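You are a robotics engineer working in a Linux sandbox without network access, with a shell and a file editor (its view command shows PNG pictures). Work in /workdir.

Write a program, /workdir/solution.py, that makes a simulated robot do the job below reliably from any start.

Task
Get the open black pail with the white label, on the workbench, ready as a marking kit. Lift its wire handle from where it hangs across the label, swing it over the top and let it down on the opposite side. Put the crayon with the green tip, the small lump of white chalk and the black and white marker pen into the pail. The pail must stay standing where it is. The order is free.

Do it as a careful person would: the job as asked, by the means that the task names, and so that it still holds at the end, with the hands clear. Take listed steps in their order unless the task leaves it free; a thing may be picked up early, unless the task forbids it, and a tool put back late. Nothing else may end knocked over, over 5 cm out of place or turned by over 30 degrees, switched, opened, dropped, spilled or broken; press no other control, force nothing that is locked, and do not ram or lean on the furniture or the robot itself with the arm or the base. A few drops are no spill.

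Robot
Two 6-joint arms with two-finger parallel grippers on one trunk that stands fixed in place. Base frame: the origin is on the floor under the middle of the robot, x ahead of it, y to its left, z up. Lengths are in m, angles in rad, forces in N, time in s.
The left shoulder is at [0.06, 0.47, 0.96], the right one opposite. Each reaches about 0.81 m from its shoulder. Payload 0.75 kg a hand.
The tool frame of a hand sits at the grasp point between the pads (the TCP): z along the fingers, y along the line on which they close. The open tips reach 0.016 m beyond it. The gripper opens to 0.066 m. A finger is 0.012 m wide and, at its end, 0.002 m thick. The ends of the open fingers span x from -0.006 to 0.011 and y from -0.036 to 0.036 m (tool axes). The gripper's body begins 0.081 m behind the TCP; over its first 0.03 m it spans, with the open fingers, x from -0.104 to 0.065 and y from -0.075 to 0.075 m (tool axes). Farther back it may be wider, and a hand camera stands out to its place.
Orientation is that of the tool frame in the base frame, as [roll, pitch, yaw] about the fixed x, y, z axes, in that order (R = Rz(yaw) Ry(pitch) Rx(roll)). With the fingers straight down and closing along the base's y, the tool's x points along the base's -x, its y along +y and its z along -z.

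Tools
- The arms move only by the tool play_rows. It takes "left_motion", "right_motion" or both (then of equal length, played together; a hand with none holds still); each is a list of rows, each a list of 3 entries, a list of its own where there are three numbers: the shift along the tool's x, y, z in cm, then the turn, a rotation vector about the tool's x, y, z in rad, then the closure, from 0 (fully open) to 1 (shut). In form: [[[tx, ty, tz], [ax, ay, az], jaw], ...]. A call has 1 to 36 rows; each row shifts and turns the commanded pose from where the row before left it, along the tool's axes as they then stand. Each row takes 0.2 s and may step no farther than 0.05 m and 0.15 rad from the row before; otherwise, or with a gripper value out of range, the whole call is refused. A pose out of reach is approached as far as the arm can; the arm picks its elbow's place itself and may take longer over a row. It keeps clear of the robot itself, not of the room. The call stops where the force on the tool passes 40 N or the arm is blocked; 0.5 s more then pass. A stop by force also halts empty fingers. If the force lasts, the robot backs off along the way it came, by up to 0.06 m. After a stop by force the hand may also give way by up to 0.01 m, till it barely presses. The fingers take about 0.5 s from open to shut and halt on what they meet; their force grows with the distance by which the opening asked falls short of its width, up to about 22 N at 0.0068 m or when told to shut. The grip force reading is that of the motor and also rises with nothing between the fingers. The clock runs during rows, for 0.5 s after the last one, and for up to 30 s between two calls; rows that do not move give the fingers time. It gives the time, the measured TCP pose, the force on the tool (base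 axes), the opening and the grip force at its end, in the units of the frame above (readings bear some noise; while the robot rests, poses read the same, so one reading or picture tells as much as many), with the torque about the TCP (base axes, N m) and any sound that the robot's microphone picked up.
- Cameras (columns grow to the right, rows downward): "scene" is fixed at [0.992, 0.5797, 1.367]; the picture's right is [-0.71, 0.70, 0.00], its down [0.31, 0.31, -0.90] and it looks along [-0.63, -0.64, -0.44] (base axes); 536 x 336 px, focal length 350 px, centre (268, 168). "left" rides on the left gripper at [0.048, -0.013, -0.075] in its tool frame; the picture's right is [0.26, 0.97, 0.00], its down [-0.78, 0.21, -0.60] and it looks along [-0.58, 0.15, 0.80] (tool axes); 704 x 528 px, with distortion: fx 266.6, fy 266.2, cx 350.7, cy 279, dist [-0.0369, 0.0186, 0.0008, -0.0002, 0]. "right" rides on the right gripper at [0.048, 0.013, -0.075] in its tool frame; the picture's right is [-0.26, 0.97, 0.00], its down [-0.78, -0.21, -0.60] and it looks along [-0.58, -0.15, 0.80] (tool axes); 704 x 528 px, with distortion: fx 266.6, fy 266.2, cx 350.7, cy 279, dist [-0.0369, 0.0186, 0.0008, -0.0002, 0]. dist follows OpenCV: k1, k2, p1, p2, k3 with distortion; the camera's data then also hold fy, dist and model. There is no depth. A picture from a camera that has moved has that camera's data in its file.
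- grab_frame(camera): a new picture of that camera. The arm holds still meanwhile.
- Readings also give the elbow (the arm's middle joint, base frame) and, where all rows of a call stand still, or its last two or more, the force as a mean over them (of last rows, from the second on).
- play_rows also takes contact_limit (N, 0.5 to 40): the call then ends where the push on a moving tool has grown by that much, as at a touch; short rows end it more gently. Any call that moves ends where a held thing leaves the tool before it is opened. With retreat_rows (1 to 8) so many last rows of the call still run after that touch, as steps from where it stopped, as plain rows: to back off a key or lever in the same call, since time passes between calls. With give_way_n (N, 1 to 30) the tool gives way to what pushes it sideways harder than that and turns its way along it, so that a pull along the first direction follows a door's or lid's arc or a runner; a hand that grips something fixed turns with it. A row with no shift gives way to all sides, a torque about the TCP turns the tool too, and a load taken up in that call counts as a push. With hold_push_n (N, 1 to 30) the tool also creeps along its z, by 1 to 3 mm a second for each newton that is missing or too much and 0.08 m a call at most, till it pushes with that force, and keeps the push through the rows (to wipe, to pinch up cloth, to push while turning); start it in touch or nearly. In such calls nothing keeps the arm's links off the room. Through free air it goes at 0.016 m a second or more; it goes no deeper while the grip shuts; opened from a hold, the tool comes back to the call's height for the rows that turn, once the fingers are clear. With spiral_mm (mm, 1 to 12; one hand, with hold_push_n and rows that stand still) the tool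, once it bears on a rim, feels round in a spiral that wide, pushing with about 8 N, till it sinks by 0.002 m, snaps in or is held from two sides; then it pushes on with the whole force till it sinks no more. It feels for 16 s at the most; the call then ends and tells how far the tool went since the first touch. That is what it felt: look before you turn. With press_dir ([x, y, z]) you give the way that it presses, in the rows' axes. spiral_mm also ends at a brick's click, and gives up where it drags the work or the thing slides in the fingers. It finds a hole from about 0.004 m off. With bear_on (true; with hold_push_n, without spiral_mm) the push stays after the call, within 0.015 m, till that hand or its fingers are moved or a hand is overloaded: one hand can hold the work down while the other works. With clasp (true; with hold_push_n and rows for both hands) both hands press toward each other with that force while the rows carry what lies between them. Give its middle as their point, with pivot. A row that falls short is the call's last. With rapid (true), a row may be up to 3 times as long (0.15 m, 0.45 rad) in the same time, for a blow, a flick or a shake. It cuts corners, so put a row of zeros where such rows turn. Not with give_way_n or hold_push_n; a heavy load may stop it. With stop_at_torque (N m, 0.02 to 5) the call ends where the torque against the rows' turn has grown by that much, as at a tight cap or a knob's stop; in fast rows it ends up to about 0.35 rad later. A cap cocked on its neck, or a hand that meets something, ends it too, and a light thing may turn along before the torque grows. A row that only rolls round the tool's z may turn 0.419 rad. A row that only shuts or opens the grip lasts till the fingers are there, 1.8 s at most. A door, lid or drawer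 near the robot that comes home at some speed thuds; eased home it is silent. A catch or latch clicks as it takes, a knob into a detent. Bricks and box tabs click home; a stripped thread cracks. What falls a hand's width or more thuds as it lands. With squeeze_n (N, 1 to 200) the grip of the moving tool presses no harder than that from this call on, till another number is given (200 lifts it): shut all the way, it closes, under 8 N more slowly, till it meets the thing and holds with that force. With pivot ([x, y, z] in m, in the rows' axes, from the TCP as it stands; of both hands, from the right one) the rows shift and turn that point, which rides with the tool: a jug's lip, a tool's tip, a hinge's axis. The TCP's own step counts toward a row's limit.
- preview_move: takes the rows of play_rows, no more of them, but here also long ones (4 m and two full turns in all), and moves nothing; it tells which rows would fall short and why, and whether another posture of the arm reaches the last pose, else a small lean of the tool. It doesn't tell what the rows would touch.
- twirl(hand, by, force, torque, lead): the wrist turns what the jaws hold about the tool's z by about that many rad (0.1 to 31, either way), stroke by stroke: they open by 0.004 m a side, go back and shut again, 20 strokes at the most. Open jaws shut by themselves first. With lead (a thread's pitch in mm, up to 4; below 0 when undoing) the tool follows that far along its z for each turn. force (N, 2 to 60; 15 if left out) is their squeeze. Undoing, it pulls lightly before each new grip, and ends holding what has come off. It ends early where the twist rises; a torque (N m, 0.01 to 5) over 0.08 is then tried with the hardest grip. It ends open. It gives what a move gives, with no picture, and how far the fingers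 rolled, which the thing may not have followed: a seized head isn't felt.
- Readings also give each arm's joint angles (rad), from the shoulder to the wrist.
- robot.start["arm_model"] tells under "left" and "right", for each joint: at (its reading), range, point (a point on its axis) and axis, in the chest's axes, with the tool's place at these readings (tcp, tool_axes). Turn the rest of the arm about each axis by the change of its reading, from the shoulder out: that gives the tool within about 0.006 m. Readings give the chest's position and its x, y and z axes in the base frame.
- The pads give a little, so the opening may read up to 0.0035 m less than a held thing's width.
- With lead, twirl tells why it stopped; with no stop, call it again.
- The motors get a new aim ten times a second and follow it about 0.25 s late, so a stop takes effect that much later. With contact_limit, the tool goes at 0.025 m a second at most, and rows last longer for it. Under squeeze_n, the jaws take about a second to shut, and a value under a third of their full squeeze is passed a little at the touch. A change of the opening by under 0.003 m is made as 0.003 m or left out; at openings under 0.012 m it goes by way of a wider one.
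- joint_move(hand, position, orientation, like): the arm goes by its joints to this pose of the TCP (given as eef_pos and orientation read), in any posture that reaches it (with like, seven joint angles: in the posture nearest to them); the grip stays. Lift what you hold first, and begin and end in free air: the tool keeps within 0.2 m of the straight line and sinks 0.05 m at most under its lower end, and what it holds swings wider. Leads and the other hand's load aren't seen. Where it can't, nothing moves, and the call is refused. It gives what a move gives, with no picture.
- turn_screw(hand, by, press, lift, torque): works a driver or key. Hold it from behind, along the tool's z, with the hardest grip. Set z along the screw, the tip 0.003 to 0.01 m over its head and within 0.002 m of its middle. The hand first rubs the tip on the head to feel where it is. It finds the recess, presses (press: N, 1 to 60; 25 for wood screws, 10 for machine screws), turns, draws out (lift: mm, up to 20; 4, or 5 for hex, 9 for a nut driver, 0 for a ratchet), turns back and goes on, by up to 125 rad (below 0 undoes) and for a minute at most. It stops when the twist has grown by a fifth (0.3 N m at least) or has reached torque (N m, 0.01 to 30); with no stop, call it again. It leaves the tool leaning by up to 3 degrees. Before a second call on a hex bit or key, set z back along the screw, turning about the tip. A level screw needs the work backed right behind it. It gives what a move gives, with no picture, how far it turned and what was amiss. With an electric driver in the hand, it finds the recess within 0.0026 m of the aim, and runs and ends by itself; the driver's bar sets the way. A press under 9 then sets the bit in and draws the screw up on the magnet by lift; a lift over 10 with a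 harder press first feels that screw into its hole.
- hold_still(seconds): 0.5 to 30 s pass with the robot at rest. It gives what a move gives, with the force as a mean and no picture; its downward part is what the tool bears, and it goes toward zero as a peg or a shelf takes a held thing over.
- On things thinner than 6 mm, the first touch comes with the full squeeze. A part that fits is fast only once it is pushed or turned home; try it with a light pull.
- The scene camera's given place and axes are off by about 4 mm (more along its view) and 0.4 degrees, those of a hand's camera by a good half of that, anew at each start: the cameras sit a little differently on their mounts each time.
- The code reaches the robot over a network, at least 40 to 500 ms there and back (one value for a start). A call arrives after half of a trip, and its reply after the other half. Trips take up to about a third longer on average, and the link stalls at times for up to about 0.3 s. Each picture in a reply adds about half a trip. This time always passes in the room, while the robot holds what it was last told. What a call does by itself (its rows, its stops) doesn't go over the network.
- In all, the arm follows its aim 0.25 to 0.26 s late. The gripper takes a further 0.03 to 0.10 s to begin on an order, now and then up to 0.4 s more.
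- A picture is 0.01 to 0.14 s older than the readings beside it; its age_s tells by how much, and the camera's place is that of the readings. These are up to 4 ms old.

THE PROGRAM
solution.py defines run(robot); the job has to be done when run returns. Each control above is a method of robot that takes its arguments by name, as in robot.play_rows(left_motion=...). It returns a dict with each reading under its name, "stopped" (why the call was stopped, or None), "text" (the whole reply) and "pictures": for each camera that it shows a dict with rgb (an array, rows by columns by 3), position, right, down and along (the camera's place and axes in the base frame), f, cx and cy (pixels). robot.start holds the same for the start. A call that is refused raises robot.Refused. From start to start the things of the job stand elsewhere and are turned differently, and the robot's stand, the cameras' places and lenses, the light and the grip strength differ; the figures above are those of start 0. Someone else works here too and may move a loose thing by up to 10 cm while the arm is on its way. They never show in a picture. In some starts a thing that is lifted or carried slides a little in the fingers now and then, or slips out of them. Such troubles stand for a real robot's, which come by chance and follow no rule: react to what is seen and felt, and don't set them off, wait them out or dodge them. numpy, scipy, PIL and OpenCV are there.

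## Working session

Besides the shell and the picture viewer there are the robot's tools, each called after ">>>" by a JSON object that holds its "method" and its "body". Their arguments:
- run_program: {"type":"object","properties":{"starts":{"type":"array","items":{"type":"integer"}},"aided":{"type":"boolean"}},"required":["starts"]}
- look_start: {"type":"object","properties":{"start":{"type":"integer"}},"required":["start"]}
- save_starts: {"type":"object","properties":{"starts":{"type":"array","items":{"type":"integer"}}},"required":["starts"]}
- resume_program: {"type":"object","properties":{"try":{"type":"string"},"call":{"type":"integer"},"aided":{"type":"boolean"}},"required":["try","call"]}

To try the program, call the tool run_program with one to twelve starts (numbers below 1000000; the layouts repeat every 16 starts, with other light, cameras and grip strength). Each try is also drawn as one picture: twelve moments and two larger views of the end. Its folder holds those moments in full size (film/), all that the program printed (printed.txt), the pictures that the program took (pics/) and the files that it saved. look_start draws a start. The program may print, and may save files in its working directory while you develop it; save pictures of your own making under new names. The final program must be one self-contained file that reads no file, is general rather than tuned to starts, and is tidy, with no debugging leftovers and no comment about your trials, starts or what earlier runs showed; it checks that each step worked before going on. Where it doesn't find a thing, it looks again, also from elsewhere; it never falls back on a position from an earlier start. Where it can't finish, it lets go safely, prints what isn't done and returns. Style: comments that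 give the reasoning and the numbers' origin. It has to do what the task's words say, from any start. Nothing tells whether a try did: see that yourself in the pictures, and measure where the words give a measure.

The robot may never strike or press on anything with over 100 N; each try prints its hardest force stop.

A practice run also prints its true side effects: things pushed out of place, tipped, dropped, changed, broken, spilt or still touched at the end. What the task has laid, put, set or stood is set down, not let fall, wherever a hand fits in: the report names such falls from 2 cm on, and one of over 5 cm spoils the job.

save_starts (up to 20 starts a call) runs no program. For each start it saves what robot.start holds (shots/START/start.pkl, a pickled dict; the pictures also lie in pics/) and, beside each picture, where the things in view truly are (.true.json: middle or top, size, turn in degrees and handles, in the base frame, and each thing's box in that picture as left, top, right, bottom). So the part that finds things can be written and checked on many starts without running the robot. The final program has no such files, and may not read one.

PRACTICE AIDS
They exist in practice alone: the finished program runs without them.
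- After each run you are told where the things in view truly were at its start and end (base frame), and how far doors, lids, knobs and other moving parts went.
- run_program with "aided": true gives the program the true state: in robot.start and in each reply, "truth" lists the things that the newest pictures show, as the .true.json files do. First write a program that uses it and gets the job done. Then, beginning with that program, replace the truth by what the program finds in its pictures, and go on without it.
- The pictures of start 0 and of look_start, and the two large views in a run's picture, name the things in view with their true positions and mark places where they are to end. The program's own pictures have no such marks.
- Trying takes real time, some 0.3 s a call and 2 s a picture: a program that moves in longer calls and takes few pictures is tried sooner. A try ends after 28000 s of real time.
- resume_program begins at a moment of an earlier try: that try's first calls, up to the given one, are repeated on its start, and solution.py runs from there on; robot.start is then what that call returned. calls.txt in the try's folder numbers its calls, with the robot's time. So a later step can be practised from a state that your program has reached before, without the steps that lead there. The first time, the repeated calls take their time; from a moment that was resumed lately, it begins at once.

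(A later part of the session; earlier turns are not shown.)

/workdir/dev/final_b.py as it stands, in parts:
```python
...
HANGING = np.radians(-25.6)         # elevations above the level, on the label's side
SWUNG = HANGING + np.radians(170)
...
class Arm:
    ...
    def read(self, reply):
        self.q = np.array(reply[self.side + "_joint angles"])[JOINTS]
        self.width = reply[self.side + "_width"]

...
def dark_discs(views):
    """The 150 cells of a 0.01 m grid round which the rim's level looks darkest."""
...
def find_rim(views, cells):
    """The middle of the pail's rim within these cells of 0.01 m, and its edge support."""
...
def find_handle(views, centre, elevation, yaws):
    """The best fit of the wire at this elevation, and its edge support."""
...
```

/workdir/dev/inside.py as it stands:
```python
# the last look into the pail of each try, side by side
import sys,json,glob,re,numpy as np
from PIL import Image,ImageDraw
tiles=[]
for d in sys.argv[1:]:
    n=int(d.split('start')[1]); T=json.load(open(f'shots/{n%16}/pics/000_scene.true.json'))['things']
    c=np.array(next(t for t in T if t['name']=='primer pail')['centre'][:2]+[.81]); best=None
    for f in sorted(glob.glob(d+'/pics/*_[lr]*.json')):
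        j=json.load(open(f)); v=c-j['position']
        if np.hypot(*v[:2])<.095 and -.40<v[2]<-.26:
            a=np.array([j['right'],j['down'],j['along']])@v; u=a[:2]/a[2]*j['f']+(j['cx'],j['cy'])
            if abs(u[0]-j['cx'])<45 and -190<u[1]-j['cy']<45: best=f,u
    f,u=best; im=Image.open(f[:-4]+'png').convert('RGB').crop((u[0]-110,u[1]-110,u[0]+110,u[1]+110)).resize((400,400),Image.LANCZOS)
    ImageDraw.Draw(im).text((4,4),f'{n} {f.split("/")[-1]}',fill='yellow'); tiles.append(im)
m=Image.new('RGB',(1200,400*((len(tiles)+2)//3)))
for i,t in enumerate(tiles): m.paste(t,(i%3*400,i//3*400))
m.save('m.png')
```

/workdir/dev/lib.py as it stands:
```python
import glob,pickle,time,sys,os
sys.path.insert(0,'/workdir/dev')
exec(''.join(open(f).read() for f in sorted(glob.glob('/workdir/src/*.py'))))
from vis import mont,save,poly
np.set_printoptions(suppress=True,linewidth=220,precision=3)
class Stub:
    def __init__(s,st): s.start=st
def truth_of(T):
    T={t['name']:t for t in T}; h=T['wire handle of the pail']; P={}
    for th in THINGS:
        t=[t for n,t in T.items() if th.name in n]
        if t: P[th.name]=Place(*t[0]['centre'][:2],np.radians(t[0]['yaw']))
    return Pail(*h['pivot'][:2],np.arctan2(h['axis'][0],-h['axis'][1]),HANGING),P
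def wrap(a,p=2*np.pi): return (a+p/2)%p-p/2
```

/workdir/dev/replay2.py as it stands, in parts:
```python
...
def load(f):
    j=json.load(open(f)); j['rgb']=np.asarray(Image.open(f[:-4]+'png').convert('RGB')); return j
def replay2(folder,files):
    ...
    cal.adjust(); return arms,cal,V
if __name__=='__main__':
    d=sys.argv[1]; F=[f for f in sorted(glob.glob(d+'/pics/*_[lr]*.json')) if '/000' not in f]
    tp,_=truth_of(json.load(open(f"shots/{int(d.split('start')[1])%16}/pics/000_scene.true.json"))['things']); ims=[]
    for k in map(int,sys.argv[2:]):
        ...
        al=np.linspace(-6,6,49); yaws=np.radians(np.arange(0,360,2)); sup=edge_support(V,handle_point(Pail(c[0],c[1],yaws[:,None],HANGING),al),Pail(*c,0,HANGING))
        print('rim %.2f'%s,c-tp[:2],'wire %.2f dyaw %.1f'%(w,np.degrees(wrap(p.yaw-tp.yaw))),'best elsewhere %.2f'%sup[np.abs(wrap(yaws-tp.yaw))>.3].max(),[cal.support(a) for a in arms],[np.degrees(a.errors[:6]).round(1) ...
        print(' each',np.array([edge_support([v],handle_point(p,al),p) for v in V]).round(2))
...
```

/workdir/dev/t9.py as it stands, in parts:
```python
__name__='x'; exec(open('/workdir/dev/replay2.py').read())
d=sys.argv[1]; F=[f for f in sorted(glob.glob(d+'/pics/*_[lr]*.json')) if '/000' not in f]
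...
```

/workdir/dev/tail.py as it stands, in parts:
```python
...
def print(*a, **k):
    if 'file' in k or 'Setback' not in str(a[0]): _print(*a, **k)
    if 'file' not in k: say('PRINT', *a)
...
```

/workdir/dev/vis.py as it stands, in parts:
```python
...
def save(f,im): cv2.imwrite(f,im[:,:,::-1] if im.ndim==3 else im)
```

```bash
cd /workdir && cat src/1_base.py src/2*.py
```

```text
"""Make a marking kit of the pail: put three things in, swing the handle over.

The arms' readings are some millimetres and degrees off, so the hand cameras
first photograph the bench, and the grain of its wood calibrates each arm. The
same pictures show the pail, its handle, the things and the clutter. Every move
is then searched for with a model of the hand against what was seen.

The things go in first: the handle hangs below the rim until it is swung, and
afterwards it would stand in the hand's way. Each step is checked by grip width
or by a picture. After any setback the hands come clear and the bench is
surveyed anew, so nothing is done on old knowledge.

Lengths are in m, angles in rad, places in the base frame. "Measured" sizes are
those of the real parts, read off rectified camera pictures.
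"""
from collections import Counter, namedtuple
from contextlib import suppress
from functools import partial

import cv2
import numpy as np
from scipy.spatial.distance import cdist
from scipy.spatial.transform import Rotation

UP = np.array([0.0, 0.0, 1.0])
BENCH = 0.800                       # measured height of the bench top

# The pail, measured: a slightly flared tube. The radii are to the wall's middle.
RIM, RIM_RADIUS, FOOT_RADIUS, HALF_WALL = 0.978, 0.082, 0.074, 0.003
FLOOR = 0.804
# Its handle, measured: half an ellipse of straight pieces of wire, hinged below
# the rim. It hangs against the wall and can turn 170 degrees to a hard stop.
HINGE, HANDLE_REACH, HANDLE_HALF_SPAN, HANDLE_PIECES = 0.949, 0.120, 0.093, 12
HANGING = np.radians(-25.6)         # elevations above the level, on the label's side
SWUNG = HANGING + np.radians(170)

# A part is a patch from `start` to `end` along a thing's axis. In one colour channel it
# stands out of the wood, by `contrast` even in an overexposed picture.
PALE, GREEN, GREY = range(3)
Part = namedtuple("Part", "start end width channel contrast")
# A flawless fit scores 1. `on_bench` and `in_pail` are the least scores that count; they are
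# higher where there is a look-alike: a bracket's end for the chalk, the crayon for the pen's barrel.
Thing = namedtuple("Thing", "name length width height on_bench in_pail parts")
THINGS = (                          # all sizes measured; small ones first, see score_in_pail
    Thing("chalk", 0.046, 0.024, 0.014, 0.70, 0.60,
          (Part(-0.021, 0.021, 0.022, PALE, 0.3), Part(-0.021, 0.021, 0.022, GREY, 0.17))),
    Thing("crayon", 0.076, 0.018, 0.016, 0.55, 0.55,
          (Part(-0.037, -0.020, 0.018, GREEN, 0.4), Part(-0.019, 0.038, 0.017, PALE, 0.25))),
    Thing("marker pen", 0.135, 0.018, 0.018, 0.55, 0.87,
          (Part(-0.059, 0.020, 0.018, PALE, 0.4), Part(-0.067, 0.067, 0.019, GREY, 0.2))),
)
Place = namedtuple("Place", "x y yaw")      # of a thing on the bench
Pail = namedtuple("Pail", "x y yaw handle")  # yaw: where the handle hung; handle: its elevation

RANDOM = np.random.default_rng(0)


class Setback(Exception):
    """A step did not work; the job looks again and tries once more."""


# ---------------------------------------------------------------- geometry
# These take arrays of any leading shape, so that thousands of poses are tried at once.

def vector(*parts):
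    return np.stack(np.broadcast_arrays(*parts), -1).astype(float)


def length(v):
    return np.linalg.norm(v, axis=-1)


def distance(place, other):
    """Along the bench, between anything that begins with x and y."""
    return length(np.subtract(place[:2], other[:2]))


def unit(v):
    return v / length(v)[..., None]


def heading(yaw):
    return vector(np.cos(yaw), np.sin(yaw), 0)


def inverse(R):
    return np.swapaxes(R, -1, -2)


def apply(R, v):
    return (R @ v[..., None])[..., 0]


def turn(order, *angles):
    """Rotations about the named axes, each carried along by those before it."""
    angles = vector(*angles)
    R = Rotation.from_euler(order, angles.reshape(-1, len(order))).as_matrix()
    return R.reshape(angles.shape[:-1] + (3, 3))


def spin(rotation_vector):
    R = Rotation.from_rotvec(np.reshape(rotation_vector, (-1, 3))).as_matrix()
    return R.reshape(np.shape(rotation_vector) + (3,))


def angle_between(R, other):
    return np.arccos(np.clip(((R * other).sum((-1, -2)) - 1) / 2, -1, 1))


def downward(yaw, lean=0, side=0):
    """Tool orientation: fingers down, leant about the closing line, then across it."""
    return turn("ZYX", yaw, np.pi - lean, side)


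def ring(centre, radius, height, count):
    return vector(centre[0], centre[1], height) + radius * heading(np.arange(count) * 2 * np.pi / count)


def wall_radius(height):
    return np.interp(height, [BENCH, RIM], [FOOT_RADIUS, RIM_RADIUS])


def handle_axes(yaw, elevation):
    """Columns: from the hinge to the handle's top, along the hinge, the way it moves."""
    return turn("ZY", yaw, -elevation)


def handle_point(pail, along):
    """A point of the wire; `along` counts its straight pieces from the middle."""
    corners = np.arange(HANDLE_PIECES + 1) - HANDLE_PIECES / 2
    angles = corners * np.pi / HANDLE_PIECES
    flat = vector(np.interp(along, corners, HANDLE_REACH * np.cos(angles)),
                  np.interp(along, corners, HANDLE_HALF_SPAN * np.sin(angles)), 0)
    return vector(pail.x, pail.y, HINGE) + apply(handle_axes(pail.yaw, pail.handle), flat)


def axis_points(thing, place):
    """Centres of a row of balls, as thick as the thing, that fills it."""
    along = np.linspace(-1, 1, 9)[:, None] * (thing.length - thing.width) / 2
    return vector(place.x, place.y, BENCH + thing.height / 2) + along * heading(place.yaw)


def search(cost, low, high, count, starts=()):
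    """Least cost in a box: random tries, then ever closer ones round the best so far.

    cost(tries, bound) may skip the dear part of its work for tries over `bound`.
    """
    low, high = np.asarray(low, float), np.asarray(high, float)
    best, costs = np.zeros((0, len(low))), np.zeros(0)
    tries = np.vstack([RANDOM.uniform(low, high, (count, len(low))), *starts])
    for spread in 0.15 * 0.72 ** np.arange(12):     # from 15 % of the box down to 0.4 %
        bound = costs[-1] if len(costs) else np.inf
        best, costs = np.vstack([best, tries]), np.r_[costs, cost(tries, bound)]
        order = np.argsort(costs)[:12]
        best, costs = best[order], costs[order]
        tries = best.repeat(max(count // 120, 8), 0)
        # Changing only some of the values at a time lets the others keep what they found.
        change = RANDOM.normal(0, spread, tries.shape) * (RANDOM.random(tries.shape) < 0.6)
        tries = np.clip(tries + change * (high - low), low, high)
    return best[0], costs[0]


# ---------------------------------------------------------------- the arm

OPEN = 0.066                        # the gripper's widest opening
TIP = 0.016                         # the fingertips' reach beyond the TCP
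PAD_OFFSET = 0.002                  # the pads' middle lies this far along the tool's x
JOINTS = [0, 1, 3, 4, 5, 6]         # the third of the seven joint readings never moves
BASE, SHOULDER, ELBOW, FOREARM, WRIST, ROLL = range(6)


def finger_points():
    """Outline of the shut finger on the tool's +y side, from its measured profile."""
    levels = [-0.069, -0.040, -0.020, 0.0, TIP]
    z = np.linspace(-0.061, TIP, 8)
    half = np.interp(z, levels, [0.030, 0.030, 0.019, 0.011, 0.008])
    thick = np.interp(z, levels, [0.028, 0.028, 0.019, 0.010, 0.003])
    return np.vstack([vector(PAD_OFFSET + x * half, y * thick, z)
                      for x, y in ((-1, 0), (1, 0), (-1, 1), (0, 1), (1, 1))])


FINGER = finger_points()


class Arm:
    """One arm. Joint angles q are always as the motors read them; poses are true ones."""

    def __init__(self, robot, side):
        self.robot, self.side = robot, side
        model = robot.start["arm_model"][side]
        points = np.array(model["point"])[JOINTS]
        self.shoulder = points[SHOULDER] + robot.start["chest position"]
        self.upper = length(points[ELBOW] - points[SHOULDER])
        self.fore = length(points[WRIST] - points[ELBOW])
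        self.hand = length(model["tcp"] - points[WRIST])
        # The upper arm is cranked: its line leads the shoulder's reading by this angle.
        line = points[ELBOW] - points[SHOULDER]
        self.crank = np.arctan2(np.cross(UP, line) @ model["axis"][1], line[2]) - model["at"][1]
        self.mirror = np.sign(model["axis"][0][2])      # the two arms turn and roll in opposite senses
        self.signs = np.array([self.mirror, 1, 1, self.mirror, 1, self.mirror])
        self.limits = np.array(model["range"])[JOINTS].T
        self.errors = np.zeros(18)                      # see ERROR_SPREAD
        self.trim = np.zeros((2, 6))                    # see lag
        self.read(robot.start)
        self.command, self.jaw = self.q.copy(), 0.0
        self.mount = self.camera_mount(robot.start["pictures"][side])

    def read(self, reply):
        self.q = np.array(reply[self.side + "_joint angles"])[JOINTS]
        self.width = reply[self.side + "_width"]

    def frames(self, q, errors):
        """TCP, tool axes and elbow of an arm with these errors."""
        a = np.moveaxis((q + errors[..., :6]) * self.signs, -1, 0)
        foot, tilt = self.shoulder + errors[..., 6:9], spin(errors[..., 9:12])
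        upper = tilt @ turn("ZY", a[BASE], a[SHOULDER] + self.crank)
        fore = tilt @ turn("ZY", a[BASE], a[SHOULDER] + a[ELBOW])
        R = fore @ turn("ZYZ", a[FOREARM], a[WRIST], a[ROLL])
        elbow = foot + self.upper * upper[..., 2]
        return elbow + self.fore * fore[..., 2] + self.hand * R[..., 2], R, elbow

    def pose(self, q):
        return self.frames(q, self.errors)[:2]

    def believed_pose(self, q):
        """The pose as the robot itself reckons it, which is what commands are given in."""
        return self.frames(q, np.zeros(18))[:2]

    def camera_mount(self, picture):
        """Place and axes of the camera in the tool frame, from a picture just taken."""
        p, R = self.believed_pose(self.q)
        axes = Rotation.from_matrix(np.array([picture[way] for way in ("right", "down", "along")]).T).as_matrix()
        return (picture["position"] - p) @ R, R.T @ axes

    def solve(self, p, R):
        """Joint angles, elbow up. Beyond reach the elbow comes out bent backward."""
        tilt = spin(self.errors[9:12])
        wrist = (p - self.hand * R[..., 2] - self.shoulder - self.errors[6:9]) @ tilt
        base = np.arctan2(wrist[..., 1], wrist[..., 0])
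        cosine = (length(wrist) ** 2 - self.upper ** 2 - self.fore ** 2) / (2 * self.upper * self.fore)
        bend = np.arccos(np.clip(cosine, -1, 1)) - np.maximum(cosine - 1, 0)
        pitch = (np.arctan2(length(wrist[..., :2]), wrist[..., 2])
                 - np.arctan2(self.fore * np.sin(bend), self.upper + self.fore * np.cos(bend)))
        rest = inverse(tilt @ turn("ZY", base, pitch + bend)) @ R
        angles = vector(base, pitch - self.crank, bend + self.crank,
                        np.arctan2(rest[..., 1, 2], rest[..., 0, 2]),
                        np.arccos(np.clip(rest[..., 2, 2], -1, 1)),
                        np.arctan2(rest[..., 2, 1], -rest[..., 2, 0]))
        return angles * self.signs - self.errors[:6]

    def lag(self, q):
        """Reading minus command at which each joint sticks: after rising, after falling.

        The table is each joint's play in mrad when it is moved to and fro. The
        shoulder's grows with its load, that is with the hand's reach.
        """
        p, R = self.believed_pose(q)
        reach = length((p - self.hand / 2 * R[:, 2] - self.shoulder)[:2])
        return self.trim + np.array([[-3.7, -2, -4, -9, -8, -7],
                                     [3.7, 46 + 95 * (reach - 0.5), 23, 4, 8, 4]]) / 1000

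    def jump(self, q):
        """A joint move. Unlike rows it sets the command outright, so we know it again."""
        rising, falling = self.lag(q)
        command = q - np.where(q > self.q, rising, falling)
        p, R = self.believed_pose(command)
        reply = self.robot.joint_move(hand=self.side, position=p.tolist(),
                                      orientation=Rotation.from_matrix(R).as_euler("xyz").tolist(),
                                      like=np.insert(command, 2, 0).tolist())
        self.command = command
        self.check(reply)

    def check(self, reply):
        self.read(reply)
        if reply["stopped"]:
            self.command = self.q.copy()        # the robot does the same at a stop
            raise Setback(f"the {self.side} arm {reply['stopped']}")
        if "out of reach" in reply["text"]:     # only the text tells of this
            self.command = self.q.copy()
            raise Setback(f"the {self.side} arm fell short of its aim")

    def play(self, commands, jaws, **options):
        rows, (p, R) = [], self.believed_pose(self.command)
        for command, jaw in zip(commands, jaws):
            goal, axes = self.believed_pose(command)
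            twist = Rotation.from_matrix(R.T @ axes).as_rotvec()
            # A row may step 0.05 m and 0.15 rad, and a call may have 36 rows.
            count = int(max(length(goal - p) / 0.048, length(twist) / 0.145)) + 1
            step = (goal - p) / count
            for _ in range(count):
                rows.append([(100 * step @ R).tolist(), (twist / count).tolist(), float(jaw)])
                p, R = p + step, R @ spin(twist / count)
        self.command, self.jaw = commands[-1], jaws[-1]
        for first in range(0, len(rows), 36):
            self.check(self.robot.play_rows(**{self.side + "_motion": rows[first:first + 36]}, **options))

    def track(self, path, openings=None):
        """Follow joint angles, each joint commanded ahead by the lag that its friction makes."""
        commands, jaws = [self.command], [self.jaw]
        last, lag, way = self.q, self.q - self.command, np.zeros(6)
        for index, q in enumerate(path):
            # Changes under 1.5 mrad (a millimetre at the hand) are not worth a reversal.
            moves = np.abs(q - last) > 0.0015
            way, last = np.where(moves, np.sign(q - last), way), np.where(moves, q, last)
            before, lag = lag, np.select([way > 0, way < 0], self.lag(q), lag)
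            if np.abs(lag - before).max() > 0.02:
                # Take up most of a reversing joint's play first, or it starts after the others.
                commands.append(commands[-1] + 0.9 * (before - lag))
                jaws.append(jaws[-1])
            commands.append(last - lag)
            jaws.append(self.jaw if openings is None else 1 - openings[index] / OPEN)
        self.play(commands[1:], jaws[1:])
        # Friction differs from arm to arm: learn half of each miss.
        self.trim += np.array([way > 0, way < 0]) * np.clip(self.q - self.command - lag, -0.01, 0.01) / 2

    def follow(self, path, openings=None):
        """Track a path, and go on after a force stop that friction alone accounts for.

        The force is reckoned from motor torques. When a nearly straight arm (elbow
        under 0.85 rad) draws in, its friction alone can read as the limit of 40 N.
        """
        for stops_left in (3, 2, 1, 0):
            try:
                return self.track(path, openings)
            except Setback as setback:
                reached = np.argmin(length(path - self.q))
                drawing_in = path[min(reached + 1, len(path) - 1), ELBOW] > self.q[ELBOW]
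                if not (stops_left and "force" in str(setback) and self.q[ELBOW] < 0.85 and drawing_in):
                    raise
                path, openings = path[reached:], None if openings is None else openings[reached:]

    def retrace(self, path):
        """Back to the beginning of a path from wherever on it the arm has got to."""
        self.follow(path[np.argmin(length(path - self.q))::-1])

    def settle(self, q):
        """Go to a posture close by, till the miss is under 2 mm, the least that the sticking joints can mend."""
        for _ in range(3):
            if length(self.pose(q)[0] - self.pose(self.q)[0]) > 0.002:
                self.follow(q[None])

    def grip(self, opening, **options):
        self.play([self.command], [1 - opening / OPEN], **options)
```

```bash
cd /workdir
cat > dev/when.py <<'E'
# the pail's place in each survey of an unaided run
exec(open('/workdir/dev/replay2.py').read().split("if __name__")[0])
d=sys.argv[1]; F=[f for f in sorted(glob.glob(d+'/pics/*_[lr]*.json')) if '/000' not in f]
tp,_=truth_of(json.load(open(f"shots/{int(d.split('start')[1])%16}/pics/000_scene.true.json"))['things'])
arms,cal,V=replay2(d,F)
names=[f.split('/')[-1][:5] for f in F]
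for k in map(int,sys.argv[2:]):
    W=V[k:k+10]; c,s=find_rim(W,dark_discs(W))
    out=[find_handle(W,c,e,tp.yaw+np.radians(np.arange(-30,31,2))) for e in (HANGING,SWUNG)]
    p,w=max(out,key=lambda f:f[1])
    print(names[k],names[k+9],'rim %.2f'%s,(1000*(c-tp[:2])).round(1),'wire %.2f dyaw %.1f elev %.0f'%(w,np.degrees(wrap(p.yaw-tp.yaw)),np.degrees(p.handle)))
print(list(enumerate(names)))
E
python3 dev/when.py runs/035_start207 0 19 30
```

```text
007_l 032_r rim 0.61 [ 2.3 -3.6] wire 0.45 dyaw 1.6 elev -26
109_l 133_r rim 0.60 [ 2.3 -3.4] wire 0.46 dyaw 1.4 elev -26
151_l 173_r rim 0.58 [-7.   4.9] wire 0.56 dyaw 1.1 elev 144
[(0, '007_l'), (1, '009_l'), (2, '012_l'), (3, '014_l'), (4, '017_l'), (5, '022_r'), (6, '024_r'), (7, '027_r'), (8, '030_r'), (9, '032_r'), (10, '036_r'), (11, '048_r'), (12, '056_r'), (13, '060_r'), (14, '072_r'), (15, '080_r'), (16, '085_l'), (17, '099_l'), (18, '105_l'), (19, '109_l'), (20, '111_l'), (21, '114_l'), (22, '116_l'), (23, '118_l'), (24, '123_r'), (25, '126_r'), (26, '128_r'), (27, '130_r'), (28, '133_r'), (29, '138_l'), (30, '151_l'), (31, '154_l'), (32, '156_l'), (33, '158_l'), (34, '160_l'), (35, '165_r'), (36, '167_r'), (37, '169_r'), (38, '171_r'), (39, '173_r')]
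```

>>> {"method": "run_program", "body": {"starts": [212,213,214,215]}}

```text
start 212: the program ran to its end; ended at 395 s after 140 calls; force stops 0; side effects: none; picture: runs/036_start212/film.png
truly, at the start (base frame, m): wire handle of the pail middle [0.5, 0.038, 0.919], turned to -0.0 degrees (shut 0.0, open 170.0); marking crayon middle [0.498, -0.152, 0.808], turned -39.0 degrees; primer pail middle [0.441, 0.06, 0.889], turned -174.0 degrees; lump of chalk middle [0.365, -0.259, 0.807], turned 170.0 degrees; marker pen middle [0.505, 0.382, 0.809], turned -164.0 degrees
truly, at the end (base frame, m): wire handle of the pail middle [0.387, 0.08, 0.99], turned to 170.0 degrees (shut 0.0, open 170.0); primer pail middle [0.44, 0.06, 0.889], turned -174.0 degrees; vice jaw middle [0.335, -0.65, 0.87], slid to -0.0 (shut 0.0, open 0.08); vice screw bar middle [0.26, -0.65, 0.846], turned to -0.0 degrees (shut 0.0, open 200.0)
truly, parts that move: wire handle of the pail turns from 0 (shut) to 170 (open) degrees: -0 at the start, -0 to 170 on the way, 170 at the end; vice jaw slides from 0 (shut) to 80 (open) mm: -0 at the start, -0 to -0 on the way, -0 at the end; vice screw bar turns from 0 (shut) to 200 (open) degrees: -0 at the start, -0 to -0 on the way, -0 at the end; left bench drawer slides from 0 (shut) to 330 (open) mm: 0 at the start, 0 to 0 on the way, 0 at the end; right bench drawer slides from 0 (shut) to 330 (open) mm: 0 at the start, 0 to 0 on the way, 0 at the end

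start 213: the program ran to its end; ended at 363 s after 141 calls; force stops 0; side effects: none; picture: runs/036_start213/film.png
truly, at the start (base frame, m): wire handle of the pail middle [0.388, 0.021, 0.919], turned to -0.0 degrees (shut 0.0, open 170.0); marking crayon middle [0.524, -0.307, 0.808], turned 162.0 degrees; primer pail middle [0.416, -0.035, 0.889], turned -36.0 degrees; lump of chalk middle [0.386, -0.301, 0.807], turned 169.0 degrees; marker pen middle [0.472, 0.318, 0.809], turned 92.0 degrees; M8 nut middle [0.622, 0.447, 0.857], turned -7.0 degrees; M8 nut middle [0.626, -0.137, 0.857], turned 4.0 degrees
truly, at the end (base frame, m): wire handle of the pail middle [0.443, -0.086, 0.99], turned to 170.0 degrees (shut 0.0, open 170.0); primer pail middle [0.416, -0.036, 0.889], turned -35.0 degrees; vice jaw middle [0.335, -0.75, 0.87], slid to -0.0 (shut 0.0, open 0.08); vice screw bar middle [0.26, -0.75, 0.846], turned to -0.0 degrees (shut 0.0, open 200.0)
truly, parts that move: wire handle of the pail turns from 0 (shut) to 170 (open) degrees: -0 at the start, -0 to 170 on the way, 170 at the end; vice jaw slides from 0 (shut) to 80 (open) mm: -0 at the start, -0 to -0 on the way, -0 at the end; vice screw bar turns from 0 (shut) to 200 (open) degrees: -0 at the start, -0 to -0 on the way, -0 at the end; left bench drawer slides from 0 (shut) to 330 (open) mm: 0 at the start, 0 to 0 on the way, 0 at the end; right bench drawer slides from 0 (shut) to 330 (open) mm: 0 at the start, 0 to 0 on the way, 0 at the end

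start 214: the program ran to its end; ended at 373 s after 141 calls; force stops 0; side effects: none; picture: runs/036_start214/film.png
truly, at the start (base frame, m): wire handle of the pail middle [0.43, 0.102, 0.919], turned to -0.0 degrees (shut 0.0, open 170.0); marking crayon middle [0.471, -0.272, 0.808], turned -99.0 degrees; primer pail middle [0.393, 0.052, 0.889], turned -100.0 degrees; lump of chalk middle [0.307, -0.156, 0.807], turned -60.0 degrees; marker pen middle [0.369, 0.348, 0.809], turned -118.0 degrees; vice jaw middle [0.285, -0.7, 0.87], slid to -0.0 (shut 0.0, open 0.08); vice screw bar middle [0.21, -0.7, 0.846], turned to -0.0 degrees (shut 0.0, open 200.0); M8 nut middle [0.576, 0.317, 0.857], turned 8.0 degrees
truly, at the end (base frame, m): wire handle of the pail middle [0.359, 0.005, 0.99], turned to 170.0 degrees (shut 0.0, open 170.0); primer pail middle [0.392, 0.051, 0.889], turned -99.0 degrees; vice jaw middle [0.285, -0.7, 0.87], slid to -0.0 (shut 0.0, open 0.08); bolted bracket middle [0.647, 0.494, 0.832], turned -7.0 degrees
truly, parts that move: wire handle of the pail turns from 0 (shut) to 170 (open) degrees: -0 at the start, -0 to 170 on the way, 170 at the end; vice jaw slides from 0 (shut) to 80 (open) mm: -0 at the start, -0 to -0 on the way, -0 at the end; vice screw bar turns from 0 (shut) to 200 (open) degrees: -0 at the start, -0 to -0 on the way, -0 at the end; left bench drawer slides from 0 (shut) to 330 (open) mm: 0 at the start, 0 to 0 on the way, 0 at the end; right bench drawer slides from 0 (shut) to 330 (open) mm: 0 at the start, 0 to 0 on the way, 0 at the end

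start 215: the program ran to its end; ended at 452 s after 181 calls; force stops 0; side effects: none; picture: runs/036_start215/film.png
truly, at the start (base frame, m): wire handle of the pail middle [0.475, 0.054, 0.919], turned to -0.0 degrees (shut 0.0, open 170.0); marking crayon middle [0.446, -0.265, 0.808], turned -99.0 degrees; primer pail middle [0.446, -0.002, 0.889], turned -91.0 degrees; lump of chalk middle [0.506, -0.173, 0.807], turned 5.0 degrees; marker pen middle [0.548, 0.428, 0.809], turned 115.0 degrees
truly, at the end (base frame, m): wire handle of the pail middle [0.42, -0.053, 0.99], turned to 170.0 degrees (shut 0.0, open 170.0); primer pail middle [0.445, -0.003, 0.889], turned -90.0 degrees; vice jaw middle [0.335, -0.65, 0.87], slid to -0.0 (shut 0.0, open 0.08); M8 nut middle [0.622, 0.547, 0.857], turned -7.0 degrees; M8 nut middle [0.626, 0.367, 0.857], turned 8.0 degrees; M8 nut middle [0.639, 0.399, 0.826], turned 8.0 degrees; M8 nut middle [0.644, 0.574, 0.826], turned -7.0 degrees; M8 nut middle [0.626, 0.676, 0.857], turned 9.0 degrees
truly, parts that move: wire handle of the pail turns from 0 (shut) to 170 (open) degrees: -0 at the start, -0 to 170 on the way, 170 at the end; vice jaw slides from 0 (shut) to 80 (open) mm: -0 at the start, -0 to -0 on the way, -0 at the end; vice screw bar turns from 0 (shut) to 200 (open) degrees: -0 at the start, -0 to -0 on the way, -0 at the end; left bench drawer slides from 0 (shut) to 330 (open) mm: 0 at the start, 0 to 0 on the way, 0 at the end; right bench drawer slides from 0 (shut) to 330 (open) mm: 0 at the start, 0 to 0 on the way, 0 at the end
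Setback: the chalk is not between the fingers.
```

```bash
cd /workdir && md5sum solution.py && python3 dev/moved.py 208:marker 215:chalk && cp m.png m_moved.png && python3 dev/inside.py runs/036_* && python3 - <<'E'
from PIL import Image
a=Image.open('m.png'); b=Image.open('m_moved.png'); m=Image.new('RGB',(1200,a.height+b.height)); m.paste(a,(0,0)); m.paste(b,(0,a.height)); m.save('m.png')
E
```

```text
573b68804eb202968e580af49b8d47a2  solution.py
```

View /workdir/m.png

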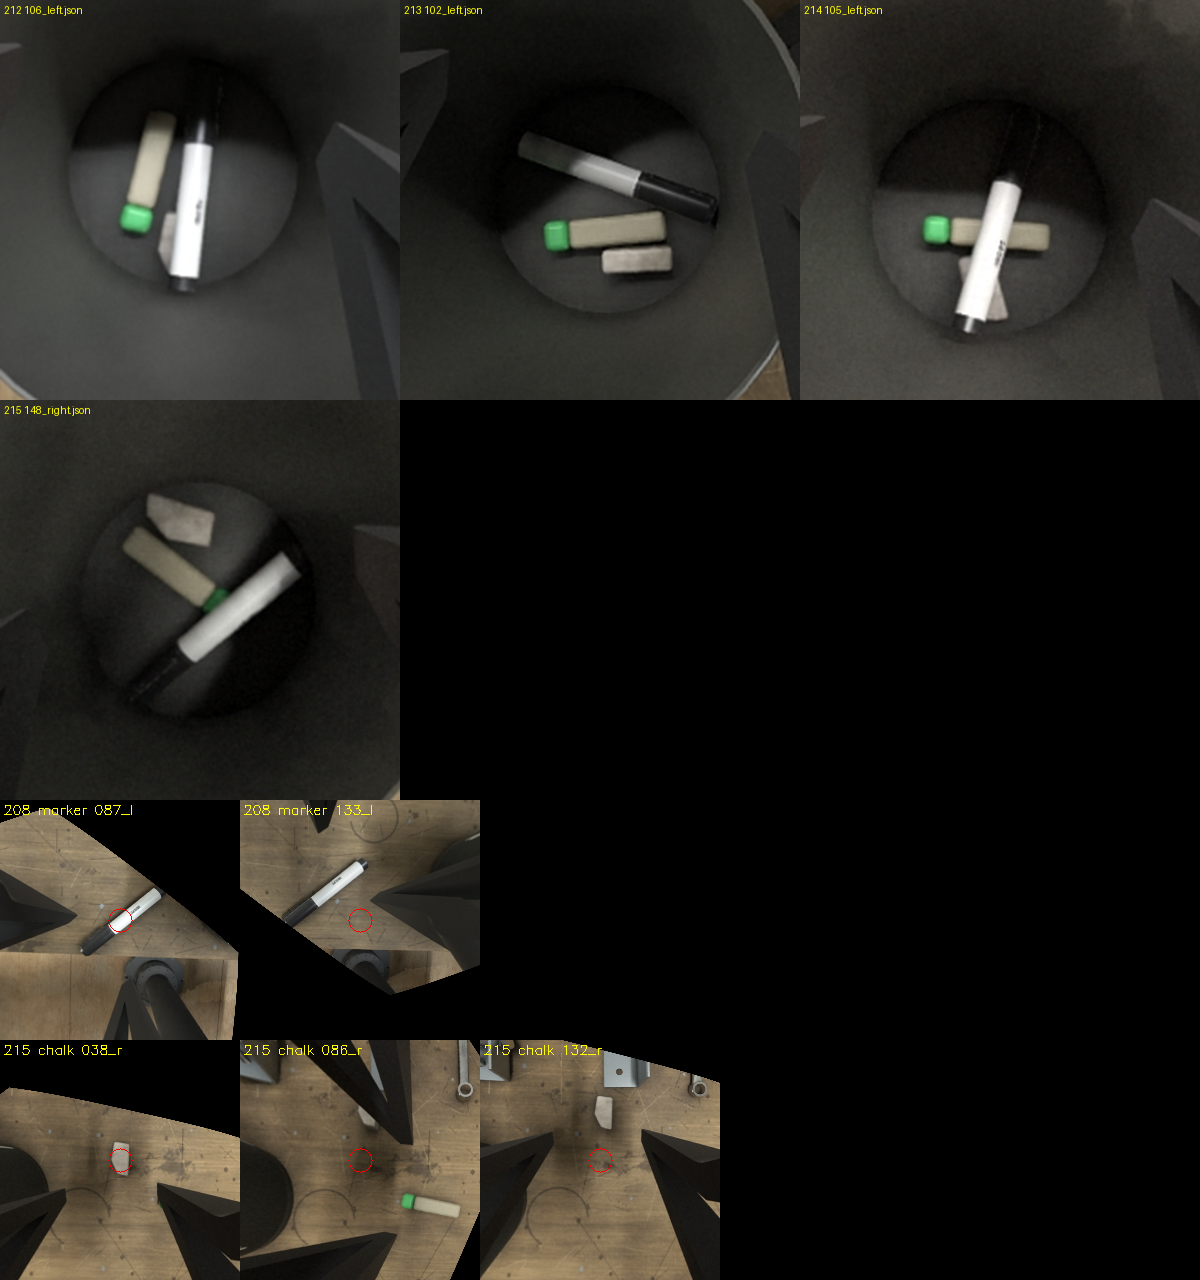

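```bash
cd /workdir && cat dev/tail.py dev/sum.py dev/exp_swing.py; ls -d runs/*_start{15,31,47,63,79,111,207}; for d in runs/02[4-9]_* runs/03[0-3]_*; do [ -f $d/log.pkl ] && echo -n "$d "; done
```

```text
# ======================= development log (not part of the final program)
import pickle, time, traceback
np.set_printoptions(suppress=True, linewidth=200, precision=3)
_OUT = open('out.txt', 'w'); _LOG = []; _T = {}; _J = []; _CLK = [0]; _LAST = ['']
def say(*a): print('%5.0f' % _CLK[0], *a, file=_OUT, flush=True)
def _mm(v): return (np.asarray(v) * 1e3).round(1)
def _wrap(name, after, cls=None):
    f = getattr(cls, name) if cls else globals()[name]
    def g(*a, **k):
        r = f(*a, **k)
        try: after(r, *a, **k)
        except Exception as e: say('LOGERR', name, e)
        return r
    if cls: setattr(cls, name, g)
    else: globals()[name] = g
def _true(key):
    return next((t for n, t in _T.items() if key in n), None)
class _Robot:
    def __init__(s, r): s.r, s.start, s.Refused, s.n = r, r.start, r.Refused, 0
    def __getattr__(s, name):
        def f(**k):
            r = getattr(s.r, name)(**k); s.n += 1; _CLK[0] = r.get('clock', _CLK[0])
            for t in r.get('truth') or []: _T[t['name']] = t
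            if name == 'grab_frame':
                arm = _J[0].arms[k['camera'] == 'right']
                pic = dict(r['pictures'][k['camera']]); pic['rgb'] = np.asarray(pic['rgb'], np.uint8)
                _LOG.append(dict(side=arm.side, q=arm.q.copy(), width=arm.width, pic=pic, truth=dict(_T), caller=[f.name for f in traceback.extract_stack()[-6:-1]], call=s.n))
            _LAST[:] = [r.get('text', '')]
            if r.get('stopped'): say('STOP call', s.n, r['stopped'][:90])
            if 'heard' in r.get('text', ''): say('heard', r['text'].split('heard')[1][:30].replace('\n', ' '))
            return r
        return f
def _a_rim(r, views, cells):
    t = _true('primer pail'); say('rim n=%d' % len(views), '%.2f' % r[1], 'vs truth', t and _mm(r[0] - t['centre'][:2]), 'vs last', _J[0].pail and _mm(r[0] - _J[0].pail[:2]))
def _a_handle(r, views, centre, el, yaws):
    t = _true('wire handle'); say('wire n=%d el=%.0f %.2f' % (len(views), np.degrees(el), r[1]), _mm(np.subtract(r[0][:2], centre)), t and 'dyaw %.1f now %s' % (np.degrees((r[0].yaw - np.arctan2(t['axis'][0], -t['axis'][1]) + np.pi) % (2 * np.pi) - np.pi), t['now']))
def _a_thing(r, thing, *a):
    if len(thing.parts) == 1: return say('inpail', thing.name[:6], r and '%.2f' % r[0][0])
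    t = _true(thing.name); say('thing', thing.name[:6], [(round(float(s), 2), *([_mm(np.array(p[:2]) - t['centre'][:2]).round().tolist()] if t else [])) for s, p in r[:3]], t and r and 'dyaw %.0f' % ((np.degrees(r[0][1].yaw) - t['yaw'] + 90) % 180 - 90))
def _a_plan(r, world, arm, shape, *a, **k):
    if r.cost < 60: say('plan', shape.func.__name__[:5], arm.side[0], '%.1f' % r.cost, r.choice.round(2))
def _a_follow(r, arm, path, *a):
    who = traceback.extract_stack()[-3].name
    if length(arm.pose(arm.q)[0] - arm.pose(path[-1])[0]) > .02: say('FARMISS', who, arm.q, path[-1], repr(_LAST[0][:700]))
    if who not in ('go', 'park', 'carry'):
        (p, R), (g, G) = arm.pose(arm.q), arm.pose(path[-1])
        say('  follow', who, 'call', arm.robot.n, 'miss', _mm(p - g), '%.1fdeg' % np.degrees(Rotation.from_matrix(R.T @ G).magnitude()), 'w %.4f' % arm.width)
def _a_grip(r, arm, o, **k):
    if o == 0 and traceback.extract_stack()[-3].name in ('stow', 'swing'): say('  grip %.4f' % arm.width)
def _a_survey(r, job): say('survey edge %.3f' % job.calibration.front_edge, [job.calibration.support(a) for a in job.arms], *[np.degrees(a.errors[:6]).round(1) for a in job.arms], *[_mm(a.errors[12:15]) for a in job.arms], 'call', job.robot.n)
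_wrap('find_rim', _a_rim); _wrap('find_handle', _a_handle); _wrap('find_thing', _a_thing); _wrap('plan', _a_plan)
_wrap('follow', _a_follow, Arm); _wrap('grip', _a_grip, Arm); _wrap('survey', _a_survey, Job)
_print = print
def print(*a, **k):
    if 'file' in k or 'Setback' not in str(a[0]): _print(*a, **k)
    if 'file' not in k: say('PRINT', *a)
def run(robot):
    t0 = time.time()
    for t in robot.start.get('truth') or []: _T[t['name']] = t
    _J.append(Job(_Robot(robot)))
    try: _J[0].run()
    except BaseException: say(traceback.format_exc()); _print('CRASH')
    finally:
        import resource; say('real %.0f s peak %.0f MB' % (time.time() - t0, resource.getrusage(0).ru_maxrss / 1024))
        pickle.dump(dict(start={k: v for k, v in robot.start.items() if k != 'pictures'}, looks=_LOG), open('log.pkl', 'wb'))
import sys,re,numpy as np
for d in sys.argv[1:]:
    L=[l.rstrip() for l in open(d+'/out.txt')]; g=lambda p:[m.groups() if m.re.groups>1 else m.group(1) for l in L for m in [re.search(p,l)] if m]
    F=lambda x:' '.join(x)
    print('==',d.split('/')[-1],L[-1].strip())
    rim=g(r'rim n=1\d (\S+)'); print('  rim',rim and min(rim),'one',F(g(r'rim n=1 (\S+)')),'| wire',F('%s/%s:%s'%w for w in g(r'wire n=(\d+) el=(\S+) (\S+)')),'| inpail',F(g(r'inpail \S+ (\S+)')))
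    tr,fa=[],[]
    for l in L:
        if ' thing ' in l:
            for s,x,y in re.findall(r'\((-?[\d.]+), \[(\S+), (\S+?)\]\)',l): (tr if np.hypot(float(x),float(y))<20 else fa).append(float(s))
            if not re.search(r'\[\S+, \S+\]\)',l): tr+=[float(x) for x in re.findall(r'\((-?[\d.]+),\)',l)]
    tr=sorted(x for x in tr if x>.45)
    print('  things low',tr[:4],'false',sorted(fa)[-2:],'grips',F(g(r'grip (\S+)')),'| plans',F(a[:2]+h+c for a,h,c in g(r'plan (\S+) (\w) (\S+)') if float(c)>4 and a!='sight' or float(c)>7))
    big=[(w,m) for w,m in g(r'follow (\S+) call \d+ miss \[(.*?)\]') if np.linalg.norm([float(x) for x in m.split()])>6]
    if big: print('  miss',big)
    for l in L:
        if any(k in l for k in('PRINT','STOP','LOGERR','FARMISS','Error')): print('  ',l.strip()[:130])

def _truth(J):
    r = J.robot.r.grab_frame(camera='scene'); T = {t['name']: t for t in r['truth']}
    for n, t in T.items(): _T[n] = t
    h = _true('wire handle'); return np.array(_true('primer pail')['centre']), np.arctan2(h['axis'][0], -h['axis'][1]), h['now']
def _exp(J):
    for a in J.arms: a.jump(PARKED)
    J.survey(); c0, y0, _ = _truth(J); P0 = J.pail
    J.places = {}
    world = J.world(handle=False)
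    swing, flip = min(((plan(world, arm, partial(swing_moves, J.pail, flip), *SWING_RANGE), flip) for arm in J.arms for flip in (0, 1)), key=lambda o: o[0].cost)
    arm = swing.arm
    for dz, dx in EXPS:
      for rev in (0, 1):
        c, y, now = _truth(J)
        if (now > 90) != rev: continue
        J.pail = Pail(P0.x + c[0] - c0[0], P0.y + c[1] - c0[1], P0.yaw + y - y0, SWUNG if rev else HANGING)
        steps = 6, 10, 16, 8, 5
        m = swing_moves(J.pail, flip, swing.choice[None], steps=steps)
        path = arm.solve(m.p + (dz * 1e-3 * UP + dx * 1e-3 * heading(J.pail.yaw)) * (1 - rev), m.R)[0]
        if rev: path, steps = np.delete(path, 40, 0)[::-1], (5, 7, 16, 10, 6)
        way_in, lifting, over, lowering, way_out = np.split(path, np.cumsum(steps[:-1]) + 1)
        log = []
        def note():
            c1, y1, n1 = _truth(J); log.append('%.0f:%.0f/%.1f' % (n1, -(c1 - c) @ heading(y) * 1e3, arm.width * 1e3) + ('^%.0f' % ((c1[2] - .889) * 1e3) if c1[2] > .8895 else '')); return c1, y1
        try:
            arm.grip(PINCH_OPENING)
            if length(arm.q - way_in[0]) > .3: J.go(arm, way_in[0])
            arm.follow(way_in); arm.grip(0, squeeze_n=WIRE_SQUEEZE); note()
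            arm.follow(lifting); note(); arm.grip(FORK_OPENING)
            arm.follow(over); note(); arm.grip(0, squeeze_n=WIRE_SQUEEZE)
            arm.follow(lowering[:-1]); note()
            arm.follow(lowering[-1:], np.array([PINCH_OPENING])); arm.follow(way_out)
        except Setback as e:
            log.append('LOST'); J.let_go(arm)
        c1, y1 = note()
        say('EXP', 'rev' if rev else 'fwd', (dz, dx), *log, 'total %.0f mm %.0f deg' % (length(c1 - c) * 1e3, np.degrees(y1 - y)))
EXPS = [(0, 0), (5, 0), (-5, 0), (0, 5), (0, -5), (5, 5)]
def run(robot):
    for t in robot.start.get('truth') or []: _T[t['name']] = t
    _J.append(Job(_Robot(robot)))
    try: _exp(_J[0])
    except BaseException: say(traceback.format_exc()); _print('CRASH')
runs/012_start31
runs/014_start31
runs/019_start15
runs/022_start15
runs/023_start47
runs/024_start47
runs/025_start63
runs/029_start111
runs/033_start79
runs/035_start207
runs/024_start32 runs/024_start35 runs/024_start44 runs/024_start45 runs/024_start46 runs/024_start47 runs/025_start48 runs/025_start49 runs/025_start52 runs/025_start54 runs/025_start57 runs/025_start63 runs/026_start2 runs/026_start4 runs/026_start44 runs/026_start49 runs/026_start7 runs/027_start50 runs/027_start51 runs/027_start55 runs/027_start56 runs/027_start58 runs/027_start61 runs/032_start2016 runs/032_start64 runs/032_start70 runs/033_start65 runs/033_start73 runs/033_start79 runs/033_start80 
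```

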